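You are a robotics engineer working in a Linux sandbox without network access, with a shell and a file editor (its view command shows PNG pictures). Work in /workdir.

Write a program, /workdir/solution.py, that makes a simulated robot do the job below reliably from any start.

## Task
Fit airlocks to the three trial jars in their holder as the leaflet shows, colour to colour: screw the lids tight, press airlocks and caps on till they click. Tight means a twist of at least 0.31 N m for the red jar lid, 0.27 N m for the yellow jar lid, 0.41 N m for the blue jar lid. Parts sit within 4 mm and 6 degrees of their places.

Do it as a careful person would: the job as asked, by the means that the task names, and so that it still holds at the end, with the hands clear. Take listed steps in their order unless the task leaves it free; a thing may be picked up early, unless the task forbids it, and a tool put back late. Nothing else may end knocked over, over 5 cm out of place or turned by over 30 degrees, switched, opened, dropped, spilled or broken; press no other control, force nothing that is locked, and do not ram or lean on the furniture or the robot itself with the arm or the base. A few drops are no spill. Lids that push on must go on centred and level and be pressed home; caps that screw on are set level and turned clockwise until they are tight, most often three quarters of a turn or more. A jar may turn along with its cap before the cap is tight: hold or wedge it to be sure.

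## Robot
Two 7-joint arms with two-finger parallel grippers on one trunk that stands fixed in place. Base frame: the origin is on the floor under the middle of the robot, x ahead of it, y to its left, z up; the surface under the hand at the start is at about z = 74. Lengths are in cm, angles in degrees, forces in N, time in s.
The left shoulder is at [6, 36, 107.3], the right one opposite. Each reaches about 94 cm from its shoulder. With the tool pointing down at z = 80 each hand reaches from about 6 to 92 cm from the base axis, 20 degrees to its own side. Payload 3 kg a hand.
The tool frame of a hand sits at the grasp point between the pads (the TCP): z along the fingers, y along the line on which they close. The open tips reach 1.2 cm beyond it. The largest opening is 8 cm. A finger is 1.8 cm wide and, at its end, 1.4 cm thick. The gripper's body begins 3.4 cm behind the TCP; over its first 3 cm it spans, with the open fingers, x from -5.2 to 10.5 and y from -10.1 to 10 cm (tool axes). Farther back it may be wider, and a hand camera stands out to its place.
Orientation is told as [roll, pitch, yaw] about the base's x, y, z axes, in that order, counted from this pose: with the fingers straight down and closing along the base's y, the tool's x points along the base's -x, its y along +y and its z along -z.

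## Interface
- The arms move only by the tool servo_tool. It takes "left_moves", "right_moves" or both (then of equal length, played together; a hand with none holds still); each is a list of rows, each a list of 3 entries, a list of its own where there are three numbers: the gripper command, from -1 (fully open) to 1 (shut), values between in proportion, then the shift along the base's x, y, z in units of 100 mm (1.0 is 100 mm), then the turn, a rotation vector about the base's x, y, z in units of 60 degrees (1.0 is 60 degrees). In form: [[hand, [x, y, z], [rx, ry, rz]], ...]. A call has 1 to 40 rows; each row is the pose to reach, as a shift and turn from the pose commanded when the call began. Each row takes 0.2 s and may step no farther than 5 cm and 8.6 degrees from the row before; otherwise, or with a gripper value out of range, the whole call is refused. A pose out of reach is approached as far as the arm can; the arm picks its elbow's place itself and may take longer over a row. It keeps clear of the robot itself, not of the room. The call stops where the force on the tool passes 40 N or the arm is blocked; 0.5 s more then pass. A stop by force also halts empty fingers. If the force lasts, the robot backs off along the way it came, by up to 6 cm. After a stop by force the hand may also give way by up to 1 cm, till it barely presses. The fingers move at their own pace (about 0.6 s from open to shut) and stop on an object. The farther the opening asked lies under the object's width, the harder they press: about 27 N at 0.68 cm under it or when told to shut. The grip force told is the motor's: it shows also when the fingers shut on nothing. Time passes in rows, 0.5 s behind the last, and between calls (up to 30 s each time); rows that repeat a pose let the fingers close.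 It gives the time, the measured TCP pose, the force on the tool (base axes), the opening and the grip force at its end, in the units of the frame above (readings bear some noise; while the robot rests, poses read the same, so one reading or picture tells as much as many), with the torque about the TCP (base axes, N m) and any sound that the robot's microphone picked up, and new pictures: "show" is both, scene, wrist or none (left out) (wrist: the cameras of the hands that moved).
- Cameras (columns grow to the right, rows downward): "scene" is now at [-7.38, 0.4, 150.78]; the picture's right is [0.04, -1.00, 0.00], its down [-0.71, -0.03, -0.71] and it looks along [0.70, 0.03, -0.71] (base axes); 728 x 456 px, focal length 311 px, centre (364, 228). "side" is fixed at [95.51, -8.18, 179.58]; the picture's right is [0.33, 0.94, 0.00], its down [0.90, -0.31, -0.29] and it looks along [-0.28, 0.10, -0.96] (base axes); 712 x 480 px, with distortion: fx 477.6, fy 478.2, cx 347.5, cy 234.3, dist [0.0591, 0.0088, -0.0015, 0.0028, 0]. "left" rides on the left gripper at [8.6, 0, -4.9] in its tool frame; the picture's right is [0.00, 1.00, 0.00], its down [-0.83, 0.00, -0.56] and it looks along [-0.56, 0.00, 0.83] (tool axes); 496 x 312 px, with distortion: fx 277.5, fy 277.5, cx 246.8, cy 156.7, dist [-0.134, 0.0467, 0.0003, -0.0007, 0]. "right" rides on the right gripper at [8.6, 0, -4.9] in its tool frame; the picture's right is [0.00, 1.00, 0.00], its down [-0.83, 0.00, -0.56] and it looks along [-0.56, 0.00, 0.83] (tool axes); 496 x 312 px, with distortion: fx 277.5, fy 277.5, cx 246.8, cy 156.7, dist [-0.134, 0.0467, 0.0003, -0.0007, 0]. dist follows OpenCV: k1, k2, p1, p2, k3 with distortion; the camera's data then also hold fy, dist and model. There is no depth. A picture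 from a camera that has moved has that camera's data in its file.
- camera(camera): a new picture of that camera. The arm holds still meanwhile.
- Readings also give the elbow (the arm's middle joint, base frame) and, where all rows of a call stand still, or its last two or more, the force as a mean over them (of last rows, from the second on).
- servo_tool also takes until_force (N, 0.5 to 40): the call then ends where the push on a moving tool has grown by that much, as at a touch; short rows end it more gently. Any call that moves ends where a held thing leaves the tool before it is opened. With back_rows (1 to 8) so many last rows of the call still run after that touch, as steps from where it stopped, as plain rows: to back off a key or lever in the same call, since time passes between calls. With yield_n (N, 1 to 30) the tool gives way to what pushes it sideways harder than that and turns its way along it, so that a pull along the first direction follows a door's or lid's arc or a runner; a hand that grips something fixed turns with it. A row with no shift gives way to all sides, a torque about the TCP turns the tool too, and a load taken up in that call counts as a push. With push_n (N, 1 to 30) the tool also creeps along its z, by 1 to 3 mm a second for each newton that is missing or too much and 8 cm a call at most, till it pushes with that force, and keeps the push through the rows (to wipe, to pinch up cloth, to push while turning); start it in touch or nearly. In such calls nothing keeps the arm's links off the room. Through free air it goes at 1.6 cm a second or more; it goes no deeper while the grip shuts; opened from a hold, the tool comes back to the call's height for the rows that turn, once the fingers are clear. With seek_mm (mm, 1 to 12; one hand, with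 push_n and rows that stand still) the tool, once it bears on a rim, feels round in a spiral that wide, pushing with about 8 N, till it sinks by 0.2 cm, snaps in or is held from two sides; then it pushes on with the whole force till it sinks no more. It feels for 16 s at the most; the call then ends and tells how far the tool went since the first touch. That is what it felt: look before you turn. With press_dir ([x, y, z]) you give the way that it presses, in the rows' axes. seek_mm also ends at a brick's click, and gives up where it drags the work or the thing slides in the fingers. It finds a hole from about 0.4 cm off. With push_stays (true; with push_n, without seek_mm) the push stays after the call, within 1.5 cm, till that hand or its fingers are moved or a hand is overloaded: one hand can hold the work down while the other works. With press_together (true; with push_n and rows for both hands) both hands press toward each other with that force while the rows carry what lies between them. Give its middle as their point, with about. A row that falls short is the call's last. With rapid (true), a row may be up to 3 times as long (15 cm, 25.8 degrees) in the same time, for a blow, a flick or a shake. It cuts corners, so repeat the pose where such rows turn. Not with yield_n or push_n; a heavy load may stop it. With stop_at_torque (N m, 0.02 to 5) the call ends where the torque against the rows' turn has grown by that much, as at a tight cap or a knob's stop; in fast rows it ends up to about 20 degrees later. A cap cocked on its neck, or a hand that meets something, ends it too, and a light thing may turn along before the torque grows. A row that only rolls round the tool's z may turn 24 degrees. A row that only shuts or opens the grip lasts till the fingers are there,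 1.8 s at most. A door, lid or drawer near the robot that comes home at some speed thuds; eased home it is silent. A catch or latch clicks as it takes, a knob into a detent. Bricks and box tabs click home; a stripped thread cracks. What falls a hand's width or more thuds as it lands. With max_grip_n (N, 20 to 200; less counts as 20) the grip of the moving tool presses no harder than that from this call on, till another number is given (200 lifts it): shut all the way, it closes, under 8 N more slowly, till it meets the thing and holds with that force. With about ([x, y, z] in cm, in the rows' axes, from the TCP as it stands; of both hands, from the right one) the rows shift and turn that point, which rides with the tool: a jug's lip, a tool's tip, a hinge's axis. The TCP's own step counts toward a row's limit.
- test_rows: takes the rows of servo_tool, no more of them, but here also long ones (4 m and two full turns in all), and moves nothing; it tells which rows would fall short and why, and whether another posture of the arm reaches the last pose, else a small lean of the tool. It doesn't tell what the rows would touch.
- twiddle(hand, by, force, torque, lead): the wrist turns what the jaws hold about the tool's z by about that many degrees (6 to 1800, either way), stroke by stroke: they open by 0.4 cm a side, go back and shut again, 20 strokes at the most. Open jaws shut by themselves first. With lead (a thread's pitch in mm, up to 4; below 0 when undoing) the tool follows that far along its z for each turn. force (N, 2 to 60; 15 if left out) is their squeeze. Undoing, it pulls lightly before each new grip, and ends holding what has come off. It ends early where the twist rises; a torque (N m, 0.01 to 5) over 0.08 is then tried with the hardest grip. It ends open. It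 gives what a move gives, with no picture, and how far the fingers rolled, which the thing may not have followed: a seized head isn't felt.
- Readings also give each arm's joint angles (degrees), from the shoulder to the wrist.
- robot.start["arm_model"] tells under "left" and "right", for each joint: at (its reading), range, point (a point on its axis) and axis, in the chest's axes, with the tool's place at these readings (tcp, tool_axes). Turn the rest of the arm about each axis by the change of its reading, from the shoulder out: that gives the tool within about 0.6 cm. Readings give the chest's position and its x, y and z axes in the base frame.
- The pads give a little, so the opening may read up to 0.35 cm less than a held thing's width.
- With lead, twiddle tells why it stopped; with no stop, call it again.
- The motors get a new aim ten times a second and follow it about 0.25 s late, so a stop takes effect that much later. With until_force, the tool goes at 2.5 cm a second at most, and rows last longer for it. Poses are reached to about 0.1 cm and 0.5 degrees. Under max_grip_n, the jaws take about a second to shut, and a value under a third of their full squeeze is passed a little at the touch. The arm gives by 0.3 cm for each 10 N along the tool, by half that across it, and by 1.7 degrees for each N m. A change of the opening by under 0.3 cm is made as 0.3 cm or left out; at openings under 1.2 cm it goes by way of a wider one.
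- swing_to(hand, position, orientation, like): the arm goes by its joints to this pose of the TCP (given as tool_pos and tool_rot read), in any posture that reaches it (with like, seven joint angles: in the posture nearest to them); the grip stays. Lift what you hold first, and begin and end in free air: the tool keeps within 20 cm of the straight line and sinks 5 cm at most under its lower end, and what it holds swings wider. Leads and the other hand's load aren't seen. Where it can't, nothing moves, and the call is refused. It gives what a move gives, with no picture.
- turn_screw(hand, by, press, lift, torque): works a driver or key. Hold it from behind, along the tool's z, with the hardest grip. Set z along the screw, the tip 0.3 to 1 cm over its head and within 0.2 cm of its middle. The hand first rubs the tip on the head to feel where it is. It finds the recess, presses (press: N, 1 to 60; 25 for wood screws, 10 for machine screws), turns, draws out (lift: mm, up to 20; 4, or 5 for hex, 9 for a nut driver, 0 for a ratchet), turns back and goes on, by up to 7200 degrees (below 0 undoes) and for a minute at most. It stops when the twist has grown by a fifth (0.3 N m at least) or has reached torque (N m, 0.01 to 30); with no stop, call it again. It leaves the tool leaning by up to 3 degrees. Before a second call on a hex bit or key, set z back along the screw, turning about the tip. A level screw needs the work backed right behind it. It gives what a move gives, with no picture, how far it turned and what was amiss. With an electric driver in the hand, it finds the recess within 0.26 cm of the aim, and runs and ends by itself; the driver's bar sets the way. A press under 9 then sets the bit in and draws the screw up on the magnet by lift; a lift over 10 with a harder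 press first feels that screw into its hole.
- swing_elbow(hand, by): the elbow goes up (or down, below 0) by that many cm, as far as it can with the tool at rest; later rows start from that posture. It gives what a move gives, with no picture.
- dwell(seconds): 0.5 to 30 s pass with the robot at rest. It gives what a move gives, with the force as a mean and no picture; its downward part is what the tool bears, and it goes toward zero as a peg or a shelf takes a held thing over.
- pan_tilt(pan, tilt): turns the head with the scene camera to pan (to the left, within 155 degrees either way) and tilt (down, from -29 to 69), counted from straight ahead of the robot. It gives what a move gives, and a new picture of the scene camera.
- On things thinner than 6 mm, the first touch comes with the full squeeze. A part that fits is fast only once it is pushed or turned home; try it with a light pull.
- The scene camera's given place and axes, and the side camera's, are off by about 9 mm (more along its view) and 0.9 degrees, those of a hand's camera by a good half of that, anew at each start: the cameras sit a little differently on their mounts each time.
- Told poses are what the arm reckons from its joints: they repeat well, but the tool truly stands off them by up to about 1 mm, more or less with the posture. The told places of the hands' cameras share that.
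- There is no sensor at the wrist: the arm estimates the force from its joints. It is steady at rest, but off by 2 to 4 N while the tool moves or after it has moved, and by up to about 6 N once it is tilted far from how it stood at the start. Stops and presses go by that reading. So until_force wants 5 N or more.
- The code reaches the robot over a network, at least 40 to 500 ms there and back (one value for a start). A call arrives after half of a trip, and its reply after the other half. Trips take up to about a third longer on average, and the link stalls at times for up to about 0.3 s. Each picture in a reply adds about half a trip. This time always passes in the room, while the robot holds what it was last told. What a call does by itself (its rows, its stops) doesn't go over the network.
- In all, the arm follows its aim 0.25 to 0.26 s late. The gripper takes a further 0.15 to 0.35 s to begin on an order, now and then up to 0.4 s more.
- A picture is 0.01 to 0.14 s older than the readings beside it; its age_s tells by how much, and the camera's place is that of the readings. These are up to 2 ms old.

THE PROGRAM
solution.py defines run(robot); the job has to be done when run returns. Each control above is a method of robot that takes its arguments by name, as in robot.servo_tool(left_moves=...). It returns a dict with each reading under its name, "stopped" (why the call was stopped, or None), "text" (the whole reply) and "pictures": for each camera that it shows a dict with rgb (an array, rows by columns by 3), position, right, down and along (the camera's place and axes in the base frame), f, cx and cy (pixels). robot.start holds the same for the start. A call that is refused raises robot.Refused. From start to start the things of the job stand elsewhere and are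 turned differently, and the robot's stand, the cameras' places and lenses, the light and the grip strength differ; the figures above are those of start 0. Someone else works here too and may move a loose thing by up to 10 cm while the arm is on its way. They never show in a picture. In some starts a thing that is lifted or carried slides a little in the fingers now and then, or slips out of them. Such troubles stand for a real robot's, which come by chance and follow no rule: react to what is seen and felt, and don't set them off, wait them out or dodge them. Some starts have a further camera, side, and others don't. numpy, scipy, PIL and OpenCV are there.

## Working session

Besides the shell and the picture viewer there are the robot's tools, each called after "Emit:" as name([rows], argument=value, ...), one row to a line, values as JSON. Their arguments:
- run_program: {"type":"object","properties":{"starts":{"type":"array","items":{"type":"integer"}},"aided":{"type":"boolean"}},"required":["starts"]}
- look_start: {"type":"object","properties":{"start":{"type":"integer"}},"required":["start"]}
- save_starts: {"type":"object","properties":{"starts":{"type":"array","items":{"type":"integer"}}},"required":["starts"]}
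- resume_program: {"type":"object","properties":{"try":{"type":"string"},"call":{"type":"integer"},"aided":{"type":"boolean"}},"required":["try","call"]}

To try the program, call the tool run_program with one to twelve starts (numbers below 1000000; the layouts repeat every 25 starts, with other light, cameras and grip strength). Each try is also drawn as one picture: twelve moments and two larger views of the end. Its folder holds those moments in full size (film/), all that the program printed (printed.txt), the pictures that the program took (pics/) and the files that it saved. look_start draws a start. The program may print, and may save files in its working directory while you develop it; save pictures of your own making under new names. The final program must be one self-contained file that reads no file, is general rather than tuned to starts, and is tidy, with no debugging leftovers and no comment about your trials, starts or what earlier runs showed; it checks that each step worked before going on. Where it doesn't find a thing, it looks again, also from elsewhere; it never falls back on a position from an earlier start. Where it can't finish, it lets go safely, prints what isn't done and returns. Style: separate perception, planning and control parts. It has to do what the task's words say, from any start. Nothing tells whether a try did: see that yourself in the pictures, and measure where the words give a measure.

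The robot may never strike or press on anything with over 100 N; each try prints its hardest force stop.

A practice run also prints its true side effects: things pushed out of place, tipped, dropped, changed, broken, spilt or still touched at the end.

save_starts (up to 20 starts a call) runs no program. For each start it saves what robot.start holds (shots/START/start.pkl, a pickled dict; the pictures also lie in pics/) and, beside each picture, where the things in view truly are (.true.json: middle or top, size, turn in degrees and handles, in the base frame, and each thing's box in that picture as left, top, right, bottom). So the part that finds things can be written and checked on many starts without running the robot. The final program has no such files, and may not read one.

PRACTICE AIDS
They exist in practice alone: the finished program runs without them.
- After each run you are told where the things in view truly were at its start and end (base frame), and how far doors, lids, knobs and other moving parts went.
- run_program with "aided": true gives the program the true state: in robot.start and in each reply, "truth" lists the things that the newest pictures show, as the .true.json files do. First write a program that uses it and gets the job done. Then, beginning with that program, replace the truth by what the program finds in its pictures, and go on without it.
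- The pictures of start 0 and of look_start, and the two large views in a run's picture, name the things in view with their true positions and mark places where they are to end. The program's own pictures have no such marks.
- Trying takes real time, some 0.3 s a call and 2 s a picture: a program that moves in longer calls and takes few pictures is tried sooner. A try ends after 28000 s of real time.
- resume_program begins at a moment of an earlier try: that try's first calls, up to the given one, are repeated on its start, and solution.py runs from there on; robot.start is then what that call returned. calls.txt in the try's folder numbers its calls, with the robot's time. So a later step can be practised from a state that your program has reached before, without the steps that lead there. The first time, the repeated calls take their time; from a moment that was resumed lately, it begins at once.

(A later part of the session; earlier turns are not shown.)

```bash
cd /workdir; cat src/9_job.py; cat dev.py build.sh
```

```text
# ======================================================================== control: handling the parts

ENTERED = {JAR: 0.7, LID: 0.85, AIRLOCK: 0.8, FLOAT: 0.5, CAP: 0.6}  # a part this near its seat has passed the rim
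TAPS = np.vstack([np.zeros(3), circles([(0, 0.24)], 6)[[0, 3, 1, 4, 2, 5]]])
PITCH, STROKE = 0.4, 290  # of the lids' thread; of the wrist


def look_at_loose(bench, part, view):
    """Updates a loose part from a close view; tells whether it lies about as it was thought to."""
    seen = see_resting(part, view)
    if not seen.seen:
        bench.loose.remove(part)
        raise Lost(f"the {part} isn't where it was", part.centre)
    if part.kind is FLOAT:
        seen = closed_end_up(seen, view) or seen
    same = np.linalg.norm(seen.centre - part.centre) < 0.7 and angle_between(seen.axis, part.axis) < 12
    part.centre, part.rot = seen.centre, shortest_turn(part.axis, seen.axis) @ part.rot
    return same


def tell_ends(cell, part):
    """Looks along a lying float till one of its ends is seen."""
    for view in cell.look_round(part.centre, bearing(part.axis) + np.array([0, 180]), 15, 14):
        look_at_loose(cell.bench, part, view)
        if closed_end_up(part, view):
            return


def take(cell, part, stance):
    """Grips a part and gives the arm; None where a closer look calls for another plan."""
    cell.arms[stance.side].open(stance.opening)
    arm = cell.stand_by(stance)
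    position, rot = part.local(stance.position), part.rot.T @ stance.rot
    if not look_at_loose(cell.bench, part, arm.look()):
        return None
    stance = replace(stance, position=part.world(position), rot=part.rot @ rot)
    arm.move(stance.position + 0.6 * stance.back, stance.rot)
    cell.bench.loose.remove(part)
    try:
        if arm.feel(stance.position, 10) > 0.45:
            raise Mishap(f"the hand met something on its way to the {part}")
        arm.shut(stance.grasp.width)
    except Mishap as mishap:
        let_go(arm, stance)
        raise Lost(str(mishap), part.centre) from None
    held = part.in_tool(arm.position, arm.rot)
    arm.held = replace(held, centre=held.centre * [1, 0, 1]) if stance.grasp.width == 2 * part.kind.widest else held
    arm.source = stance
    return arm


def look_at_held(arm):
    view = arm.look()
    seen = see_held(arm.held, view)
    if seen.seen:
        arm.held = seen.kind is FLOAT and closed_end_up(seen, view.from_tool()) or seen
    return view


def let_go(arm, stance):
    arm.open(stance.opening)
    arm.move(arm.position + stance.back)


def put_aside(cell, arm):
    """Sets the held part down on a free spot, else where it came from."""
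    arm.move(arm.position + 3 * UP)
    look_at_held(arm)
    places = set_down(cell.bench, arm.held, arm.grasp)
    stance = best_stance({arm.side: arm.kinematics}, cell.room(), places) or arm.source
    cell.travel(arm, stance.position + 2.5 * UP, stance.rot, stance.joints)
    arm.feel(stance.position - 0.9 * UP, 6, 0.4)
    part = arm.load
    let_go(arm, stance)
    rest = cell.bench.floors(part.centre)[0] + part.kind.reach_down(part.axis[2])
    part.centre[2] = np.clip(rest, part.centre[2] - 0.7, part.centre[2] + 0.7)
    cell.bench.loose.append(part)


def look_at_stack(cell, colour, view):
    if not follow_base(cell.bench, colour, view):
        raise Mishap(f"the {colour} stack isn't as it was left")


def wound_back(arm, stance):
    """The same stance with the wrist turned back as far as it goes, ready to screw a lid on."""
    joints = np.r_[stance.joints[:6], arm.kinematics.wound]
    spin = arm.kinematics.forward(joints)[1][0] @ stance.rot.T
    spin = shortest_turn(spin @ UP, UP) @ spin
    middle = stance.position + stance.rot @ arm.held.centre
    return replace(stance, position=middle + spin @ (stance.position - middle), rot=spin @ stance.rot, joints=joints)


def line_up(cell, arm, colour):
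    """Brings the held part over its seat, by pictures that show both.

    Gives the stance that seats it, and how far over that stance it would meet a rim.
    """
    kind, stance = arm.held.kind, None
    for _ in range(5):
        if not stance:
            places = at_seat(cell.bench.seat(kind, colour), arm.grasp)
            stance = best_stance({arm.side: arm.kinematics}, cell.room(), places)
            if not stance:
                raise Mishap(f"the {arm.held} can't be fitted as it is held")
            stance = wound_back(arm, stance) if kind is LID else stance
            cell.stand_by(stance)
            rise = (stance.position + stance.rot @ arm.held.centre - cell.bench.seat(kind, colour).centre)[2]
        look_at_stack(cell, colour, look_at_held(arm).without([arm.load.hull(0.1)]))
        tilt = angle_between(arm.load.axis, UP)
        rot = shortest_turn(arm.load.axis, UP) @ arm.rot
        position = cell.bench.seat(kind, colour).centre + rise * UP - rot @ arm.held.centre
        if tilt > 7 or np.linalg.norm(position - stance.position) > 1.0:
            stance = None
            continue
        settled = tilt < 2.5 and np.linalg.norm((position - arm.position)[:2]) < 0.3
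        stance = replace(stance, position=position, rot=rot)
        if settled:
            return stance, TOUCH[kind] - rise
        arm.move(position + stance.back - UP, rot)
    raise Mishap(f"the {arm.held} can't be lined up with its seat")


def lower_in(cell, arm, colour):
    """Lowers the held part into its seat, tapping round about where it meets a rim. Gives the stance."""
    kind = arm.held.kind
    if np.linalg.norm(arm.load.centre - cell.bench.seat(kind, colour).centre) < ENTERED[kind]:
        return arm.source
    arm.move(arm.position + 3 * UP)
    for spread in (1, 1.9):
        stance, touch = line_up(cell, arm, colour)
        for tap in TAPS[int(spread > 1):] * spread:
            arm.move(stance.position + tap + (touch + 0.45) * UP, stance.rot)
            arm.feel(stance.position + tap - (kind is not FLOAT) * 0.3 * UP, 7, 0.3)
            if arm.position[2] - stance.position[2] < ENTERED[kind]:
                return stance
            arm.move(np.r_[arm.position[:2], stance.position[2] + touch + 0.45])
        arm.move(stance.position + stance.back)
    raise Mishap(f"the {arm.held} doesn't go into its seat")


def screw_down(arm, seat):
    """Turns the held lid, stroke by stroke, till it sinks no more and the jar turns along."""
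    lid, sunk = arm.held, 0.0
    for _ in range(4):
        position, back = arm.position, np.degrees(abs(arm.joints[6] - arm.kinematics.wound))
        if back > 18:
            arm.open(7.4)
            arm.roll(-back)
            arm.move(position)
            arm.shut(2 * LID.widest)
            arm.held = lid
        height = arm.position[2]
        arm.roll(STROKE, push_n=9)
        step = height - arm.position[2]
        sunk += step
        if sunk > 0.5 or (sunk > 0.3 and step < 0.5 * PITCH * STROKE / 360):
            return
    if arm.load.centre[2] > seat.centre[2] + 0.35:
        raise Mishap(f"the {lid} doesn't take its thread")


def press_home(cell, arm, part):
    """Presses on a part's top with the fingertips till it clicks."""
    tips = replace(across(part.kind, part.kind.half + 1.2, 0), width=2.0)
    stance = best_stance({arm.side: arm.kinematics}, cell.room(), at_seat(part, tips))
    if stance:
        arm.open(tips.width)
        cell.travel(arm, stance.position + 2.5 * UP, stance.rot, stance.joints)
        for force in (8, 22, 30):
            if not cell.link.clicked:
                arm.feel(stance.position - 1.5 * UP, force, 0.3 if force < 10 else 0.08)
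        arm.move(stance.position + 3 * UP)
    if not cell.link.clicked:
        raise Mishap(f"the {part} doesn't click")


def check_fitted(cell, arm, colour):
    """Looks whether a stack's top part sits as it should; from above, where a first picture leaves a doubt."""
    part = cell.bench.stacks[colour][-1]
    for view in chain([arm.look()], cell.look_round(part.centre, (0, 120, 240), -10, 17)):
        if see_fitted(part, [view]).seen:
            return look_at_stack(cell, colour, view)
    raise Lost(f"the {part} isn't seen in its place", part.centre)


def fit_held(cell, arm, colour):
    """Fits the held part to a stack."""
    kind, cell.link.clicked = arm.held.kind, False
    stance = lower_in(cell, arm, colour)
    seat = cell.bench.seat(kind, colour)
    try:
        if kind is LID:
            screw_down(arm, seat)
        elif kind in (AIRLOCK, CAP) and not cell.link.clicked:
            arm.feel(arm.position - 1.6 * UP, 22, 0.08)
    finally:
        let_go(arm, stance)
    if kind in (AIRLOCK, CAP) and not cell.link.clicked:
        press_home(cell, arm, seat)
    cell.bench.stacks[colour].append(seat)
    check_fitted(cell, arm, colour)


def twist_tight(upper, lower, lid, ahead):
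    """Turns a lid in small steps against the hand that holds its jar, till both feel enough twist."""
    def turned(degrees):
        return turn(UP, degrees) @ ahead @ tool_axes(180, 18)

    def twist():
        return (upper.read("moment")[2] - lower.read("moment")[2]) / 2

    position, need = lid.centre + 0.5 * UP, TIGHT[lid.colour]
    for _ in range(16):
        upper.move(position + 1.5 * UP, turned(20))
        if upper.feel(position, 10) > 0.4:
            raise Mishap(f"the hand met something on its way to the {lid}")
        upper.shut(2 * LID.widest)
        idle, felt = twist(), [0.0] * 6
        for degrees in range(15, -26, -5):
            upper.move(position, turned(degrees))
            felt.append(twist() - idle)
            if np.mean(felt[-2:]) > need + 0.15 or np.mean(felt[-6:]) > need + 0.05:
                return
        upper.open(7.4)
    raise Mishap(f"the {lid} doesn't get tight")


def tighten(cell, colour):
    """Tightens a lid with the hand on its side of the robot while the other one holds the jar."""
    lid, ahead = cell.bench.stacks[colour][-1], cell.bench.holder.rot
    upper, lower = sorted(cell.arms.values(), key=lambda arm: -SIDES[arm.side] * lid.centre[1])
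    if lower.position[2] > lid.centre[2] + 3:
        cell.park(lower)
    for arm in (upper, lower):
        arm.open(7.4)
    cell.travel(upper, lid.centre + 6.5 * UP, turn(UP, 20) @ ahead @ tool_axes(180, 18))
    look_at_stack(cell, colour, upper.look())
    before, grip = (lid.centre + ahead @ offset for offset in ([-10, 0, 0.5], [-0.7, 0, -2.5]))
    cell.travel(lower, before, ahead @ tool_axes(0, 90) @ HALF_ROLL)
    lower.move(grip - 4.5 * ahead[:, 0])
    try:
        if lower.feel(grip, 10) > 0.4:
            raise Mishap(f"the hand met something on its way to the {colour} jar")
        lower.shut(2 * JAR.widest)
        twist_tight(upper, lower, lid, ahead)
    finally:
        for arm in (upper, lower):
            arm.open(7.4)
        upper.move(upper.position + 6 * UP)
        lower.move(before)
    look_at_stack(cell, colour, upper.look())


# ======================================================================== the job

STEPS = (JAR, LID, "tighten", AIRLOCK, FLOAT, CAP)
PATIENCE = 5  # mishaps that one step of one stack may have


class Job:
    """Takes the three stacks through the leaflet's steps, all of them through one step before the next."""

    def __init__(self, robot):
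        self.cell = Cell(robot)
        self.tight = set()  # lids
        self.mishaps = Counter()
        self.surveys = 0
        self.in_reach = set()  # parts that the stacks won't wall in

    @property
    def bench(self):
        return self.cell.bench

    def step_of(self, colour):
        stack = self.bench.stacks[colour] if self.bench else []
        return len(stack) + any(part in self.tight for part in stack)

    def open_steps(self):
        """The next step of each stack that is neither finished nor given up."""
        steps = {colour: self.step_of(colour) for colour in COLOURS}
        return {colour: step for colour, step in steps.items()
                if step < len(STEPS) and self.mishaps[colour, step] < PATIENCE}

    def missing(self):
        """The (kind, colour)s that are neither fitted nor known to lie somewhere."""
        kit = Counter((kind, "white" if kind is FLOAT else colour) for kind in SEATS for colour in COLOURS)
        return list((kit - Counter((part.kind, part.colour) for part in self.bench.parts)).elements())

    def find(self, views, area):
        """Looks for the missing parts in some pictures; tells whether none is missing any more."""
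        for part in find_parts(self.bench, views, self.missing(), area):
            if part.kind is FLOAT and abs(part.axis[2]) < 0.8:
                with suppress(Lost):
                    tell_ends(self.cell, part)
        return not self.missing()

    def survey(self):
        """Looks at the whole bench, each time from somewhat other places, and farther afield for what is missing."""
        self.surveys += 1
        views = self.cell.survey(aside=(0, 14, -14)[(self.surveys - 1) % 3])
        area = self.bench.holder.world(grid(np.arange(-34, 42, 0.6), np.arange(-66, 66, 0.6), [0]))[:, :2]
        if not self.find(views, area):
            for spot in self.bench.holder.world(grid((-18, 16), (40, 12, -12, -40), [-2])):
                views += self.cell.look_round(spot, (0, 120, 240))
            self.find(views, area)

    def search_near(self, point):
        """Looks for the missing parts round a point, and then everywhere."""
        views, steps = list(self.cell.look_round(np.r_[point[:2], TABLE + 4], distance=30)), np.arange(-16, 16, 0.6)
        for colour in COLOURS:
            if np.linalg.norm((self.bench.seat(JAR, colour).centre - point)[:2]) < 6:
                review_stack(self.bench, colour, views)
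        if len(views) < 2 or not self.find(views, point[:2] + grid(steps, steps)):
            self.survey()

    def plan_move(self, parts):
        """The first of the parts that can be taken and put aside, and the stance for it."""
        for part in parts:
            stance = plan_taking(self.cell.models, self.cell.room(part), part, moving_grasps(part.kind),
                                 partial(set_down, self.bench, part))
            if stance:
                return part, stance, None
        return None

    def plan(self, kind, colours):
        """What to take next, the stance for it, and the stack that it goes to (None: it is put aside)."""
        cell, bench = self.cell, self.bench
        later = [part for part in bench.loose if STEPS.index(part.kind) > STEPS.index(kind) and part not in self.in_reach]
        self.in_reach.update(part for part in later if not walled_in(cell.models, bench, part))
        early = self.plan_move(part for part in later if part not in self.in_reach)
        if early:
            return early
        parts = [part for part in bench.loose if part.kind is kind and part.colour in (*colours, "white")]
        parts.sort(key=lambda part: (part.centre[2] < TABLE + 8, abs(part.axis[2]) > 0.95, -round(part.centre[2])))
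        for part in parts:
            colour = part.colour if kind is not FLOAT else min(
                colours, key=lambda colour: np.linalg.norm(bench.seat(kind, colour).centre - part.centre))
            stance = plan_taking(cell.models, cell.room(part), part, fitting_grasps(kind),
                                 partial(at_seat, bench.seat(kind, colour)))
            if stance:
                return part, stance, colour
        neighbours = [other for other in bench.loose if other not in parts
                      and any(np.linalg.norm(other.centre - part.centre) < 11 for part in parts)]
        return self.plan_move(parts + neighbours)

    def carry(self, kind, colours):
        """Moves one part, to its stack or aside."""
        plan = self.plan(kind, colours)
        if not plan:
            raise Mishap(f"no {kind.name} for the {' or '.join(colours)} stack is found and in reach")
        part, stance, colour = plan
        self.working_on = [colour] if colour else colours
        arm = take(self.cell, part, stance)
        if arm and colour:
            fit_held(self.cell, arm, colour)
        elif arm:
            put_aside(self.cell, arm)
        if not (arm and colour):
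            self.count_mishap(0.2)

    def count_mishap(self, weight=1.0):
        for colour in self.working_on:
            self.mishaps[colour, self.step_of(colour)] += weight

    def free_hands(self):
        """Puts down what the hands hold, and opens them."""
        for arm in self.cell.arms.values():
            with suppress(Mishap):
                if arm.held:
                    put_aside(self.cell, arm)
            with suppress(Mishap):
                if arm.held:
                    arm.feel(np.r_[arm.position[:2], TABLE], 6)
                arm.open()

    def work(self):
        search = self.survey
        while steps := self.open_steps():
            first = min(steps.values())
            colours = self.working_on = [colour for colour, step in steps.items() if step == first]
            try:
                if search:
                    search()
                    search = None
                elif STEPS[first] == "tighten":
                    self.working_on = colours[:1]
                    tighten(self.cell, colours[0])
                    self.tight.add(self.bench.stacks[colours[0]][-1])
                else:
                    self.carry(STEPS[first], colours)
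            except Mishap as mishap:
                print(mishap)
                lost = isinstance(mishap, Lost)
                self.count_mishap(0.5 if lost else 1.0)
                self.free_hands()
                search = partial(self.search_near, mishap.place) if lost else self.survey

    def finish(self):
        self.free_hands()
        for arm in self.cell.arms.values():
            with suppress(Mishap):
                self.cell.park(arm)
        for colour in COLOURS:
            left = [getattr(step, "name", "lid's tightening") for step in STEPS[self.step_of(colour):]]
            print(f"{colour} stack:", f"not done: {', '.join(left)}" if left else "done")


def run(robot):
    job = Job(robot)
    try:
        job.work()
    finally:
        job.finish()


# ---------------------------------------------------------------- DEV ONLY
import pickle, time, traceback, sys
np.set_printoptions(suppress=True, linewidth=220, precision=2)
class D:
    f=None; truth={}; floats=[]; recs=[]; n=0; t=0; t0=time.time(); c0=time.process_time(); job=None; views=[]; depth=0; mishaps=0
WALL,MISHAPS=55,6
class Enough(BaseException): pass
def log(*a):
    if D.f is None: D.f=open('dev.txt','w')
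    print(f'[{D.n} {D.t:.0f}s w{time.time()-D.t0:.0f}]',*a,file=D.f,flush=True)
_print=print
def print(*a,**k):
    if 'file' not in k: log('PRINT',*a); D.mishaps+=isinstance(a[0],Mishap)
    _print(*a,**k)
NAMES={'jar':'%s trial jar','lid':'%s jar lid','airlock':'%s airlock','cap':'%s airlock cap'}
def note_truth(o):
    T=o.get('truth')
    if not T: return
    fl=[t for t in T if 'float' in t['name']]
    D.floats=fl+[t for t in D.floats if all(np.linalg.norm(np.subtract(t['centre'],u['centre']))>1.5 for u in fl)][:max(0,6-len(fl))]
    for t in T: t['n']=D.n; D.truth[t['name']]=t
def tru(p):
    if p.kind is FLOAT: return min(D.floats,key=lambda t:np.linalg.norm(t['centre']-p.centre)+.001*(D.n-t['n']),default=None)
    return D.truth.get(NAMES[p.kind.name]%p.colour)
def desc(p):
    t=tru(p); s=f'{p} r{p.rating:.2f} at {p.centre} t{angle_between(p.axis,UP):.1f}'
    return s+(f' ERR{p.centre-t["centre"]} t{t["tilt"]}'+('' if t['n']==D.n else f' (old {t["n"]})') if t else '')
_call=Link.call
def call(self,control,**a):
    if time.time()-D.t0>WALL*60 or D.mishaps>MISHAPS: raise Enough
    try: o=_call(self,control,**a)
    except Mishap as e: log('REFUSED',e,{k:np.round(v) for k,v in a.items() if k in('like','position')},a.get('hand'),self.reading.get(f"{a.get('hand')}_joint angles"),self.reading['left_tool_pos'],self.reading['right_tool_pos']); raise
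    D.n+=1; D.t=o.get('time_s',D.t); note_truth(o)
    if o.get('heard'): log('heard',o['heard'])
    if o.get('stopped') and 'as was asked' not in o['stopped']: log('stopped',control,o['stopped'][:160])
    if control=='swing_to':
        e=np.abs(np.array(o[a['hand']+'_joint angles'])-a['like'])
        if e.max()>12: log('swing posture differs',np.round(a['like']),o[a['hand']+'_joint angles'])
    return o
Link.call=call
def pack(v):
    return dict(png=cv2.imencode('.png',v.rgb)[1],cam=(v.camera.offset.copy(),v.camera.cast.copy()),tool=v.tool,opening=v.opening,
                g={k:getattr(v,k) for k in('told_position','told_axes','focal','middle','dist')})
def pp(p): return (p.kind.name,p.colour,p.centre.copy(),p.rot.copy(),p.rating)
_look=Arm.look
def look(self):
    v=_look(self); v.idx=len(D.views); D.views.append(dict(pack(v),side=self.side,n=D.n,truth=self.link.reading.get('truth'))); return v
Arm.look=look
def wrap(name,after,owner=None):
    g=globals(); f=getattr(owner,name) if owner else g[name]
    def w(*a,**k):
        c=time.process_time(); r=f(*a,**k)
        try: after(r,time.process_time()-c,*a,**k)
        except Exception: log('DEVERR',traceback.format_exc()[-300:])
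        return r
    setattr(owner,name,w) if owner else g.__setitem__(name,w)
def rec(tag,prior,r,v): D.recs.append((tag,pp(prior),pp(r),v.idx))
wrap('see_resting',lambda r,c,p,v:(rec('rest',p,r,v),log(f' rest v{v.idx}',desc(r),'moved',r.centre-p.centre,f'{angle_between(r.axis,p.axis):.0f}')))
wrap('see_held',lambda r,c,p,v:(rec('held',p,r,v),log(f' held v{v.idx}',desc(r.in_world(*v.tool)),'moved',r.centre-p.centre,f'{angle_between(r.axis,p.axis):.1f} w{v.opening}')))
wrap('see_fitted',lambda r,c,p,V:(rec('fitted',p,r,V[0]),log(f' fitted v{V[0].idx}+{len(V)-1}',desc(r),'moved',r.centre-p.centre)) if V else 0)
def _ho(r,c,p,v,end):
    if r is not None:
        P=p.world(circles([(end*FLOAT.half,x) for x in(.2,.45,.7)],16)); g=np.log(v.sample(v.smooth,v.project(P[v.shows(P)])).mean(1)+.02)
        log(f' hollow v{v.idx} end{end} {r:.2f} std {g.std():.2f} d{np.linalg.norm(v.position-p.centre):.0f}')
wrap('hollowness',_ho)
def _bf(r,c,trials,V):
    f=sys._getframe(2); n=f.f_code.co_name
    if n=='follow_base':
        st=f.f_locals['stack']; t=[t for t in(tru(p) for p in st[:3]) if t and t['n']==D.n] if st else [D.truth.get('jar holder')]
        log(f' base v{V[0].idx} {f.f_locals["colour"]}/{len(st)} r{r.rating:.2f}',r.centre[:2],'moved',(r.centre-trials[0][0].centre)[:2],*([f'ERR{(r.centre-t[-1]["centre"])[:2]}'] if t and t[-1] else []))
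    if n=='review_stack': log(' review',desc(r))
wrap('best_fit',_bf)
wrap('find_parts',lambda r,c,B,V,W,area:log(f'find_parts {c:.0f}s v{V[0].idx}..{V[-1].idx} {len(r)}/{len(W)}',*['\n      '+desc(p) for p in r]))
wrap('calibrate',lambda r,c,h,V:log(f'calibrate {len(V)} views r{h.rating:.2f}',h.centre,D.truth.get('jar holder',{}).get('centre')))
wrap('find_fixtures',lambda r,c,V,h:log('fixtures',r and [(round(t.rating,2),h.local(t.centre)) for t in(r.mat,r.rack,r.leaflet)]))
def _plan(r,c,job,kind,colours):
    save_state()
    if r:
        p,s,col=r; log(f'PLAN {c:.1f}s {p} -> {col} {s.side} cost {s.cost:.2f} open {s.opening:.1f} w{s.grasp.width:.1f} off {s.grasp.offset} slant {angle_between(s.grasp.rot[:,2],-UP):.0f} lean {angle_between(s.rot[:,2],-UP):.0f}')
    else: log(f'PLAN {c:.1f}s none')
wrap('plan',_plan,Job)
wrap('plan_way',lambda r,c,*a:log(f' way {c:.1f}s free {r[1]:.1f} n{0 if r[0] is None else len(r[0])-1}') if r[1]<2.5 or c>.7 or len(r[0])>2 else 0)
wrap('feel',lambda r,c,arm,pos,force,*a:log(f'  feel {force} short {r:.2f}',arm.position,'F',arm.read('wrist_force'),arm.held and desc(arm.load)),Arm)
wrap('shut',lambda r,c,arm,w:log(f'  shut {arm.width:.2f}/{w:.2f} F{arm.read("grip_force")}'),Arm)
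wrap('roll',lambda r,c,arm,d,**k:log(f'  roll {d}',arm.position,'q7',arm.read('joint angles')[6],arm.read('moment'),*[(n,t['centre'][2],t['yaw']) for n,t in D.truth.items() if t['n']==D.n and ('jar' in n) and np.linalg.norm((t['centre']-arm.position)[:2])<2]) if k else 0,Arm)
def _mv(r,c,arm,*a,**k):
    if sys._getframe(2).f_code.co_name=='twist_tight':
        R=arm.link.reading; log('  tw',R['left_moment'][2],R['right_moment'][2],R['left_wrist_force'],*[t['yaw'] for n,t in sorted(D.truth.items()) if t['n']==D.n and 'jar' in n and 'holder' not in n and np.linalg.norm((t['centre']-arm.position)[:2])<2])
wrap('move',_mv,Arm)
def state():
    J=D.job; B=J.bench
    return dict(n=D.n,fix=[(t.centre,t.rot) for t in(B.holder,B.mat,B.rack,B.leaflet)],loose=[pp(p) for p in B.loose],stacks={c:[pp(p) for p in s] for c,s in B.stacks.items()},
                tight=[p.colour for p in J.tight],cams={s:(a.camera.offset,a.camera.cast) for s,a in J.cell.arms.items()},reading={k:v for k,v in J.cell.link.reading.items() if k not in('pictures','text','truth')},
                commands={s:a.command for s,a in J.cell.arms.items()})
D.states=[]
def save_state(): D.states.append(state())
_tighten=tighten
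def tighten(cell,colour): save_state(); log('TIGHTEN',colour); _tighten(cell,colour)
KINDS={k.name:k for k in SEATS}
def unp(t): k=KINDS[t[0]]; return Part(k.shape(t[1]),t[2].copy(),t[3].copy(),t[4],k,t[1])
def bench_of(S):
    hs=holder_shape(); shapes=[hs[hs.point[:,2]>HOLDER_SIZE[2]/2-.01],None,None,None]
    return Bench(*[Thing(s,*f) for s,f in zip(shapes,S['fix'])],[unp(t) for t in S['loose']],{c:[unp(t) for t in s] for c,s in S['stacks'].items()})
RESUME=None
def run(robot):
    note_truth(robot.start)
    if RESUME:
        S=pickle.loads(RESUME); robot.start.update({**S['reading'],**robot.start}) ; D.n=S['n']
    job=D.job=Job(robot)
    if RESUME:
        job.cell.bench=B=bench_of(S); job.tight={B.stacks[c][1] for c in S['tight']}; job.surveys=1; sv=job.survey
        for s,a in job.cell.arms.items(): a.camera.offset,a.camera.cast=S['cams'][s]; a.command=S['commands'][s]
        job.survey=lambda:setattr(job,'survey',sv)
    try: job.work()
    except Enough: print('DEV CAP',[job.step_of(c) for c in COLOURS])
    except Exception: print(traceback.format_exc()[-1500:])
    finally:
        try:
            with suppress(Enough): job.finish()
        finally:
            pickle.dump(dict(views=D.views,recs=D.recs,states=D.states),open('log.pkl','wb')); log('END cpu',round(time.process_time()-D.c0))
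#!/bin/bash
# build.sh [dev [extra.py]]
cd /workdir; cat src/*.py > solution.py
[ "$1" = dev ] && cat dev.py >> solution.py
[ -n "$2" ] && cat $2 >> solution.py
python3 -m py_compile solution.py && wc -l solution.py
```

```bash
cd /workdir; cat dl.py sub.py lg.sh taps.py; echo ------; cat t14.py; echo ------; cat t18.py; echo ------; cat t17.py; echo -----; cat mock.py; ls runs | tail; ls runs/019* 
```

```text
import glob,pickle,sys,os
src=''.join(open(f).read() for f in sorted(glob.glob('/workdir/src/*.py')))
open('/tmp/all.py','w').write(src); exec(compile(src,'/tmp/all.py','exec'))
np.set_printoptions(suppress=True,linewidth=200,precision=2)
from mont import mont
KINDS={k.name:k for k in SEATS}
NAMES={'jar':'%s trial jar','lid':'%s jar lid','airlock':'%s airlock','cap':'%s airlock cap'}
def unp(t): k=KINDS[t[0]]; return Part(k.shape(t[1]),t[2].copy(),t[3].copy(),t[4],k,t[1])
def bench_of(S):
    hs=holder_shape(); shapes=[hs[hs.point[:,2]>HOLDER_SIZE[2]/2-.01],None,None,None]
    return Bench(*[Thing(s,*f) for s,f in zip(shapes,S['fix'])],[unp(t) for t in S['loose']],{c:[unp(t) for t in s] for c,s in S['stacks'].items()})
class Log:
    def __init__(s,run): s.__dict__.update(pickle.load(open(f'/workdir/runs/{run}/log.pkl','rb')))
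    def view(s,i,cam=None):
        d=s.views[i]; v=View.__new__(View); v.rgb=cv2.imdecode(d['png'],1); v.camera=cam or Camera(*map(np.copy,d['cam'])); v.tool=d['tool']; v.opening=d['opening']; v.__dict__.update(d['g'])
        v.smooth=cv2.GaussianBlur(v.rgb,(0,0),0.7); v.side=d['side']; v.truth=d['truth']; v.idx=i; v.n=d['n']; return v
def tru(v,p):
    T=[t for t in v.truth or [] if (t['name']=='white float' if p.kind is FLOAT else t['name']==NAMES[p.kind.name]%p.colour)]
    return min(T,key=lambda t:np.linalg.norm(t['centre']-p.centre),default=None)
def overlay(v,things,S=1,col=(0,255,0),r=4):
    im=cv2.resize(v.rgb[:,:,::-1],None,fx=S,fy=S,interpolation=cv2.INTER_CUBIC)
    for t in things:
        _,P,N,_=t.shape.outline(t.centre,t.rot[None],v.position)
        for p in v.project(P[v.shows(P)]): cv2.circle(im,tuple(np.int32(((p+.5)*S-.5)*8)),r,col,-1,cv2.LINE_AA,3)
    return im
def resid(t,V,key,reach=.3,acc=None):
    acc={} if acc is None else acc
    for v in V:
        e=match_edges(t,v,reach)
        if e is None: continue
        for p,n,o,w in zip(t.local(e.point),e.normal@t.rot,e.offset,e.weight):
            if w>.5: acc.setdefault(key(p,n),[]).append(o)
    return acc
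def show(acc): return ' '.join(f'{k}:{np.median(a):.3f}~{np.std(a):.2f}({len(a)})' for k,a in sorted(acc.items()) if len(a)>5)
def out(ims,cols,labels=None,name='v/a.png'):
    if os.path.exists(name): os.remove(name)
    mont(ims,cols,name,1.0,labels)
def sub(f,a,b):
    f='/workdir/src/'+f if not f.startswith('/') else f
    s=open(f).read(); assert s.count(a)==1,(f,a[:60],s.count(a)); open(f,'w').write(s.replace(a,b))
#!/bin/bash
# lg.sh run from to [grep -v pattern]
grep -v '^      ' runs/$1/dev.txt | sed -E 's/^\[([0-9]+) [0-9]+s (w[0-9]+)\]/\1/; s/ +/ /g; s/\[ /[/g; s/ \]/]/g' | awk -v a=$2 -v b=$3 '$1>=a && $1<=b' | grep -Ev "${4:-zzzz}" | cut -c1-${W:-160}
import re,glob,sys,collections
for d in sorted(glob.glob(f'runs/{sys.argv[1]}_*')):
    row=[]
    for l in open(d+'/dev.txt'):
        m=re.search(r'PLAN ([\d.]+)s (\w+) (\w+) -> (\w+) (\w+) cost ([\d.]+).*slant (\d+)',l)
        if m: row.append([m[3][0].upper() if m[4]!='None' else m[3][0],m[7],0,''])
        if row and 'feel 7 short' in l: row[-1][2]+=1
        if row and 'shut' in l and not row[-1][3]: row[-1][3]='.'
        if row and 'PRINT' in l and 'stack:' not in l: row[-1][3]+='!'
        if row and 'feel 8 short' in l: row[-1][3]+='P'
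    print(d[-3:],' '.join(f"{k}{s if s!='0' else ''}{'x%d'%n if n>1 else ''}{f.replace('.','') if '.' in f else '?'+f}" for k,s,n,f in row))
------
from dl import *
# run view... : prior (green) and result (red) of a recorded fit
ims=[];lab=[]
for a in sys.argv[1:]:
    run,i=a.split(':'); i=int(i); L=Log(run if '_' in run else os.environ.get('R','019')+'_start'+run); v=L.view(i)
    rs=[r for r in L.recs if r[3]==i]
    if not rs: ims.append(overlay(v,[],1)); lab.append(a); continue
    tag,p,r,_=rs[0]; p,r=unp(p),unp(r); w=v.from_tool() if tag=='held' else v
    im=overlay(w,[p],1); w2=copy(w); w2.rgb=im[:,:,::-1].copy(); w2.clear=w.clear; im=overlay(w2,[r],1,(0,0,255))
    print(a,tag,rate(p,[w]),r.rating); ims.append(im); lab.append(a)
out(ims,min(3,len(ims)),lab)
------
from dl import *
# in-hand hypotheses on first looks
def stats(p,v):
    e=match_edges(p,v,.25)
    if e is None: return 0,0
    return np.mean(e.weight*np.exp(-.5*(e.offset/(.07+.6*e.pixel))**2)),len(e.offset)
res=[]
for d in sorted(glob.glob('runs/01[89]_*')):
    L=Log(d[5:]); prev=None
    for tag,a,b,i in L.recs:
        if tag=='held' and prev=='rest':
            v=L.view(i); held=unp(a); t=tru(v,held.in_world(*v.tool)); w=v.from_tool()
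            if t:
                down=unit(-v.tool[1][2]*[1,0,1]+1e-6); C=[]
                T=[(0,held,belief((.12,.03,.1),(.7,1.5,.7)))]+[(1,replace(held,centre=held.centre+s*down),belief((.4,.04,.4),(.7,1.5,.7))) for s in(0,.7,1.4,2.2,3)]
                T+=[(2,replace(held,centre=turn(Y,s)@held.centre,rot=turn(Y,s)@held.rot),belief((.4,.04,.4),(.7,8,.7))) for s in(0,-12,12,-28,28)]
                for h,p,f in T:
                    p=replace(p); fit([(p,[w],f)],(.8,.5,.35,.25)); q=p.in_world(*v.tool)
                    C.append((h,*stats(p,w),np.linalg.norm(q.centre-t['centre']),abs(angle_between(q.axis,UP)-t['tilt']),np.linalg.norm(p.centre-held.centre),angle_between(p.axis,held.axis)))
                q=held.in_world(*v.tool)
                res.append((d[5:],i,held.kind.name,np.linalg.norm(q.centre-t['centre']),abs(angle_between(q.axis,UP)-t['tilt']),np.array(C)))
        prev=tag
pickle.dump(res,open('/tmp/held.pkl','wb'))
------
from dl import *
data=pickle.load(open('/tmp/ends.pkl','rb')); OPEN={4,5,12,14,21,22,26,28,30,32,33,36,37,39,43,47}; Ls={}
for k,(run,i,p,end) in enumerate(data):
    if run not in Ls: Ls={run:Log(run)}
    v=Ls[run].view(i); p=unp(p); c=p.along(end*1.63); s=unit(v.position-c); n=end*p.axis
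    near=unit(s-n*(s@n)); side=np.cross(n,near)
    t=np.arange(-1,1.01,.25); P=c+t[:,None,None]*near+np.linspace(-.3,.3,5)[:,None]*side
    g=np.log(v.sample(v.smooth,v.project(P)).mean((1,2))+.02)
    D=grid(*[np.linspace(-.6,.6,9)]*2); D=D[np.hypot(*D.T)<.62]; P=c+D@[near,side]; ok=v.shows(P); h=np.log(v.sample(v.smooth,v.project(P[ok])).mean(1)+.02)
    A=np.c_[D[ok],np.ones(ok.sum())]; co=np.linalg.lstsq(A,h,rcond=None)[0]
    if k in OPEN or h.std()>.035: print(k,'O' if k in OPEN else 'c',f'cos{s@n:.2f} std{h.std():.2f} slope{co[0]:.2f} {co[1]:.2f}',np.round(g-g[4],1))
-----
"""kinematic dry run of the job on the true layouts: python3 mock.py sign i..."""
import sys,time,glob,pickle
src=''.join(open(f).read() for f in sorted(glob.glob('/workdir/src/*.py')))
open('/tmp/all.py','w').write(src); exec(compile(src,'/tmp/all.py','exec'))
np.set_printoptions(suppress=True,linewidth=200,precision=1)
from tr import truth
def scene(i,sign):
    T=truth(i); h=[t['centre'] for t in T if t['name']=='jar holder']
    if not h:
        c=[t['centre'] for t in T if t['name']=='straining cloth']; h=[np.array(c[0])+[-3,51.1,0]]
    h=np.array([h[0][0],h[0][1],76.8]); I=np.eye(3)
    B=Bench(Thing(None,h,I),Thing(None,h+[5,0,-2.3],I),Thing(None,h+[14,-25,-.6],I),Thing(None,h+[29.75,0,10.25],turn(Y,29.5)))
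    for t in T:
        n=t['name']; k=FLOAT if 'float' in n else JAR if 'trial' in n else LID if 'lid' in n else CAP if 'cap' in n else AIRLOCK if n.endswith('airlock') else None
        if not k: continue
        c=np.array(t['centre']); tl=t['tilt']
        if tl==0: ax=UP
        elif 80<=tl<=100: ax=turn(UP,t['yaw']+90*sign)@turn(Y,90 if tl==90 else tl)@UP
        else:
            A=[turn(UP,a)@turn(Y,tl)@UP for a in range(0,360,10)]; R=Room(B,[])
            ax=max(A,key=lambda a:R.gap(Part.at(k,'red',c,a).hull()[None],1)[0])
        B.loose.append(Part.at(k,n.split()[0],c,ax))
    return B
class Robot:
    class Refused(Exception): pass
    def __init__(s,i):
        s.start=pickle.load(open(f'shots/{i}/start.pkl','rb')); s.K={k:Kinematics(s.start,k) for k in SIDES}; s.r={k:v for k,v in s.start.items() if k!='pictures'}; s.n=0; s.notes=[]
        s.q={k:np.radians(s.start[k+'_joint angles']) for k in SIDES}
    def out(s,k):
        p,R=s.K[k].forward(s.q[k])[:2]; s.n+=1
        with warnings.catch_warnings(action='ignore'): s.r.update({k+'_tool_pos':p[0],k+'_tool_rot':Rot.from_matrix(R[0]@TOOL_DOWN).as_euler('xyz',degrees=True),k+'_joint angles':np.degrees(s.q[k]),'stopped':None})
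        return dict(s.r)
    def swing_to(s,hand,position,orientation,like): s.q[hand]=np.radians(like); return s.out(hand)
    def servo_tool(s,left_moves=None,right_moves=None,**o):
        k='left' if left_moves else 'right'; rows=left_moves or right_moves; K=s.K[k]; p,R=K.forward(s.q[k])[:2]
        assert len(rows)<=40; last=np.zeros((2,3))
        for g,d,r in rows:
            now=np.array([d,r]); a,b=np.linalg.norm(now-last,axis=1); assert a<=.5 and b<=(24 if a<1e-9 else 8.6)/60 and -1<=g<=1,(a,b); last=now
        for g,d,r in rows[len(rows)%3::3]+rows[-1:]:
            q,ok=K.track(s.q[k][None],p+np.array(d)*10,Rot.from_rotvec(np.array(r)*60,degrees=True).as_matrix()@R,5,False); s.q[k]=q[0]
        if not ok[0]: s.notes.append(f'short {k} {np.degrees(q[0]).round()} {sys._getframe(4).f_code.co_name}')
        if g<1: s.r[k+'_grip_width']=(1-g)*4
        return s.out(k)
class V:
    def without(s,*a): return s
    def from_tool(s): return s
Arm.look=lambda s:V()
def _shut(s,w): s.command=1.; s.width=s.link.robot.r[s.side+'_grip_width']=s.link.reading[s.side+'_grip_width']=w
Arm.shut=_shut
see_resting=see_held=see_fitted=lambda p,*a:replace(p,rating=1); closed_end_up=lambda p,v:p
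follow_base=lambda *a:True
Link.clicked=property(lambda s:True,lambda s,v:0)
def screw_down(arm,seat): arm.roll(STROKE)
def twist_tight(upper,lower,lid,ahead):
    for a in(20,0,-25): upper.move(lid.centre+.5*UP,turn(UP,a)@ahead@tool_axes(180,18))
def main():
  sign=int(sys.argv[1])
  for i in map(int,sys.argv[2:]):
    R=Robot(i); J=Job(R); B=scene(i,sign); out=[]; t0=time.time(); tp=[0]
    def survey():
        if not J.cell.bench:
            n=len(J.cell.overview(B.holder,0)); J.cell.bench=B
            for p in B.loose:
                if p.kind is FLOAT and abs(p.axis[2])<.8: tell_ends(J.cell,p)
            if n<18: out.append(f'views {n}')
    J.survey=survey; pl=J.plan
    def plan(k,c):
        t=time.time(); r=pl(k,c); tp[0]+=time.time()-t
        if r and (r[2] is None or r[1].cost>2.5):
            d=B.holder.local(r[0].centre); out.append(f'{"" if r[2] else "STAGE "}{r[0].kind.name}({d[0]:.0f},{d[1]:.0f}) {r[1].cost:.1f}'+(' L' if r[1].grasp.width!=2*r[0].kind.widest else ''))
        if not r: J.mishaps.update({(x,J.step_of(x)):9 for x in c})
        return r
    J.plan=plan; globals()['print']=lambda *a:out.append(' '.join(map(str,a))) if 'done'!=a[-1] else 0
    J.work(); J.finish(); del globals()['print']
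    print(i,sign,f'{time.time()-t0:.0f}s plan {tp[0]:.0f}s calls {R.n}',' | '.join(out+R.notes)[:700],flush=True)
if __name__=='__main__': main()
018_start16
018_start4
019_start102
019_start103
019_start104
019_start105
019_start107
019_start108
019_start110
019_start112
runs/019_start102:
calls.txt
dev.txt
film
film.png
log.pkl
pics
printed.txt
solution.py

runs/019_start103:
calls.txt
dev.txt
film
film.png
log.pkl
pics
printed.txt
solution.py

runs/019_start104:
calls.txt
dev.txt
film
film.png
log.pkl
pics
printed.txt
solution.py

runs/019_start105:
calls.txt
dev.txt
film
film.png
log.pkl
pics
printed.txt
solution.py

runs/019_start107:
calls.txt
dev.txt
film
film.png
log.pkl
pics
printed.txt
solution.py

runs/019_start108:
calls.txt
dev.txt
film
film.png
log.pkl
pics
printed.txt
solution.py

runs/019_start110:
calls.txt
dev.txt
film
film.png
log.pkl
pics
printed.txt
solution.py

runs/019_start112:
calls.txt
dev.txt
film
film.png
log.pkl
pics
printed.txt
solution.py
```

```bash
cd /workdir; python3 taps.py 019; grep -h "PRINT" runs/019_*/dev.txt | grep -v stack: | cut -c1-150 | head -60
```

```text
102 c c? c J J J15 L L L a90 A70x7 a110?! a113 A70? A70x2 a110 A70x7 F90? F90? F90? F90? F90? F90? F90? F90? F90? F90? F90? F90? F90? F90? F90? F90? F90? F90? F90? F90? F90? F90? F90? F90? F90? F90 F C C?! C
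103 c?! c20 J J j100 J75x13! J75x13! J75x13! J75x13! J75x13! L L a90 A70? A70!!
104 c J45 J J L L L A70x13 A30 a70 A70?! A70! A60 F90 F F20 C C C
105 J J J L L L?! L A50 a80 A50? A70x4 a90 A50 F90? F90? F90 F50 F20 C C C
107 c J J J Lx13! J75? J45?! J75? J75! J45?! j80? J45? j80? J45? j80? J45? j80? J45? j80? J45? j80? J45? L L a110 a110!
108 c J75x13! J45 J J L L L a80 A70? A70 a90 A70 a90 A50! A50?! A50?! A50?!!
110 c J45x6 J?! J J L L L A50x2 A30 a90 A70? A70x4 F90? F90? F90? F90? F90? F90? F90? F90? F90? F90? F90? F90? F90? F90? F90? F90? F90? F90? F90? F90? F90? F90? F90? F90? F90? F90? F90 F90? F C C
112 J J j120 J75x13! J75x13! J75! J75x13! J75x13!!
[328 592s w1163] PRINT the blue airlock isn't where it was
[598 1166s w2099] PRINT the red cap isn't where it was
[45 96s w173] PRINT the red cap isn't where it was
[188 337s w663] PRINT the yellow jar doesn't go into its seat
[300 527s w1006] PRINT the yellow jar doesn't go into its seat
[412 712s w1350] PRINT the yellow jar doesn't go into its seat
[523 896s w1697] PRINT the yellow jar doesn't go into its seat
[635 1082s w2047] PRINT the yellow jar doesn't go into its seat
[811 1412s w2651] PRINT the right hand fell short: None
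[811 1412s w2651] PRINT DEV CAP [3, 0, 3]
[358 668s w1419] PRINT the blue airlock isn't where it was
[381 717s w1485] PRINT the right hand fell short: None
[40 76s w126] PRINT the holder, the mat, the rack and the leaflet weren't all made out
[191 411s w743] PRINT the blue lid isn't where it was
[182 342s w701] PRINT the red lid doesn't go into its seat
[303 660s w1141] PRINT the hand met something on its way to the red jar
[430 995s w1600] PRINT the red jar can't be fitted as it is held
[549 1303s w2027] PRINT the hand met something on its way to the red jar
[727 1907s w3303] PRINT DEV CAP [0, 3, 3]
[124 228s w554] PRINT the yellow jar doesn't go into its seat
[526 1102s w2169] PRINT the red airlock slipped out of the left hand
[646 1397s w2572] PRINT the right hand fell short: None
[693 1499s w2729] PRINT the red airlock isn't where it was
[808 1799s w3194] PRINT the red airlock isn't where it was
[827 1844s w3303] PRINT DEV CAP [3, 4, 4]
[159 376s w821] PRINT the red jar isn't where it was
[217 500s w853] PRINT the yellow jar doesn't go into its seat
[391 914s w1500] PRINT the yellow jar doesn't go into its seat
[514 1249s w1966] PRINT the yellow jar can't be fitted as it is held
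[685 1662s w2621] PRINT the yellow jar doesn't go into its seat
[858 2076s w3245] PRINT the yellow jar doesn't go into its seat
[872 2109s w3301] PRINT DEV CAP [1, 0, 1]
```

```bash
cd /workdir; for r in 102 103 104 105 107 108 110 112; do echo == $r; grep -h " rest v" runs/019_start$r/dev.txt | awk '{for(i=1;i<=NF;i++) if($i ~ /^r0\./){r=substr($i,2)+0; if(r<0.5 || $NF>8) print}}' | sed -E 's/ +/ /g' | cut -c1-170 | head -12; done
```

```text
== 102
[60 126s w226] rest v21 red cap r0.94 at [75.38 -9.4 75.64] t0.1 ERR[ 0.08 -0. 0.04] t0 moved [ 0.2 0.33 -0.52] 17
[328 592s w1163] rest v53 blue airlock r0.24 at [82.74 -6.67 76.61] t107.0 ERR[ 0.04 -1.57 0.11] t104 moved [0.26 1.12 0. ] 7
[598 1166s w2099] rest v105 red cap r0.04 at [40.1 19. 74.61] t0.3 ERR[-2.4 5.3 0.01] t0 moved [ 0.05 0.01 -0. ] 0
== 103
[45 96s w173] rest v18 red cap r0.07 at [74.16 -4.27 75.6 ] t0.1 ERR[ 3.36 -4.57 0. ] t0 moved [-0.44 0. -0. ] 0
== 104
[358 668s w1419] rest v55 blue airlock r0.28 at [ 42.79 -26.77 75.65] t89.8 ERR[-0.11 2.03 -0.05] t90 moved [-0.21 -0.82 0. ] 9
[432 830s w1651] rest v80 white float r0.07 at [84.15 20.4 75.05] t90.0 ERR[16.45 29.5 -1.55] t0 moved [1.91 0.09 0. ] 8
== 105
[191 411s w743] rest v53 blue lid r0.10 at [48.96 23.84 75.43] t10.1 ERR[ 1.36 -5.36 0.43] t0 moved [ 0.7 -0.19 -0. ] 0
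== 107
[293 639s w1115] rest v79 red jar r0.68 at [61.9 30.73 77.81] t89.5 ERR[-0.2 -0.07 0.01] t90 moved [0.79 0.1 0.01] 179
[418 970s w1555] rest v128 red jar r0.67 at [62.21 30.82 77.83] t89.4 ERR[-0.19 -0.08 0.03] t90 moved [0.79 0.09 0.03] 179
[563 1366s w2168] rest v181 red jar r0.73 at [44.09 23.73 76.82] t89.4 ERR[-1.01 0.03 0.02] t90 moved [-0.82 0.03 0.02] 179
[567 1374s w2178] rest v182 red jar r0.79 at [45.03 23.72 76.82] t90.7 ERR[-0.07 0.02 0.02] t90 moved [ 0.94 -0.01 0.01] 180
[571 1412s w2274] rest v183 red jar r0.73 at [44.08 23.73 76.83] t89.0 ERR[-1.02 0.03 0.03] t90 moved [-0.96 0.01 0.01] 180
[575 1421s w2284] rest v184 red jar r0.80 at [45.06 23.72 76.83] t90.8 ERR[-0.04 0.02 0.03] t90 moved [ 0.98 -0.01 0.01] 180
[579 1459s w2404] rest v185 red jar r0.73 at [44.09 23.73 76.83] t89.0 ERR[-1.01 0.03 0.03] t90 moved [-0.97 0.01 -0.01] 180
[583 1467s w2415] rest v186 red jar r0.80 at [45.05 23.73 76.83] t90.8 ERR[-0.05 0.03 0.03] t90 moved [ 0.96 0. -0. ] 180
[587 1505s w2513] rest v187 red jar r0.75 at [44.09 23.74 76.83] t88.9 ERR[-1.01 0.04 0.03] t90 moved [-0.96 0.01 0. ] 180
[591 1512s w2523] rest v188 red jar r0.80 at [45.08 23.7 76.84] t90.9 ERR[-0.02 0. 0.04] t90 moved [ 0.99 -0.04 0.01] 180
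[595 1550s w2624] rest v189 red jar r0.74 at [44.08 23.72 76.82] t88.9 ERR[-1.02 0.02 0.02] t90 moved [-0.99 0.02 -0.01] 180
[599 1559s w2634] rest v190 red jar r0.80 at [45.06 23.73 76.83] t90.8 ERR[-0.04 0.03 0.03] t90 moved [0.98 0.01 0. ] 180
== 108
[693 1499s w2729] rest v176 red airlock r0.20 at [89.37 50.73 75.65] t90.0 ERR[64.07 67.83 73.95] t90 moved [ 0.04 1.19 -0. ] 8
[808 1799s w3194] rest v224 red airlock r0.16 at [87.71 53.41 75.65] t90.0 ERR[62.41 70.51 73.95] t90 moved [0.33 0.16 0. ] 6
== 110
[47 111s w185] rest v19 white float r0.34 at [ 54.84 -38.39 75.05] t90.0 ERR[ -9.66 -19.39 -1.55] t0 moved [-1.34 0.13 0. ] 6
[105 270s w420] rest v44 white float r0.47 at [79.34 4.95 75.05] t90.1 ERR[ 0.64 -0.05 0.05] t90 moved [ 0.59 -0.12 0. ] 0
[159 376s w821] rest v50 red jar r0.17 at [70.79 12.49 80.4 ] t0.5 ERR[1.79 4.69 0. ] t0 moved [ 0.11 -0.43 -0. ] 0
== 112
[276 635s w1060] rest v76 white float r0.31 at [ 56.27 -53.26 75.05] t90.0 ERR[ -8.23 -19.26 -1.55] t0 moved [-0.56 -0.37 -0. ] 20
[448 1049s w1700] rest v125 white float r0.39 at [ 57.28 -53.43 75.05] t90.0 ERR[ -7.22 -19.43 -1.55] t0 moved [ 0.26 -0.36 0. ] 3
[570 1383s w2174] rest v171 white float r0.22 at [ 53.91 -58.92 76.03] t42.4 ERR[-10.59 -24.92 -0.57] t0 moved [-1.36 0.11 0. ] 3
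[743 1795s w2822] rest v220 white float r0.45 at [ 55.94 -53.62 74.83] t104.1 ERR[ -8.56 -19.62 -1.77] t0 moved [ 0.17 -0.57 -0.48] 15
```

```bash
cd /workdir; export OMP_NUM_THREADS=1 OPENBLAS_NUM_THREADS=1; python3 t14.py 107:181 107:182 107:79 102:53 104:55 102:21
```

```text
107:181 rest 0.6229786242848704 0.7306534441023449
107:182 rest 0.5884630409267114 0.792049065891206
107:79 rest 0.5600061160525691 0.6815298119449208
102:53 rest 0.14719550282558497 0.23765903300474833
104:55 rest 0.11775843454384681 0.2772041421255796
102:21 rest 0.4100535299108025 0.9413463229617028
```

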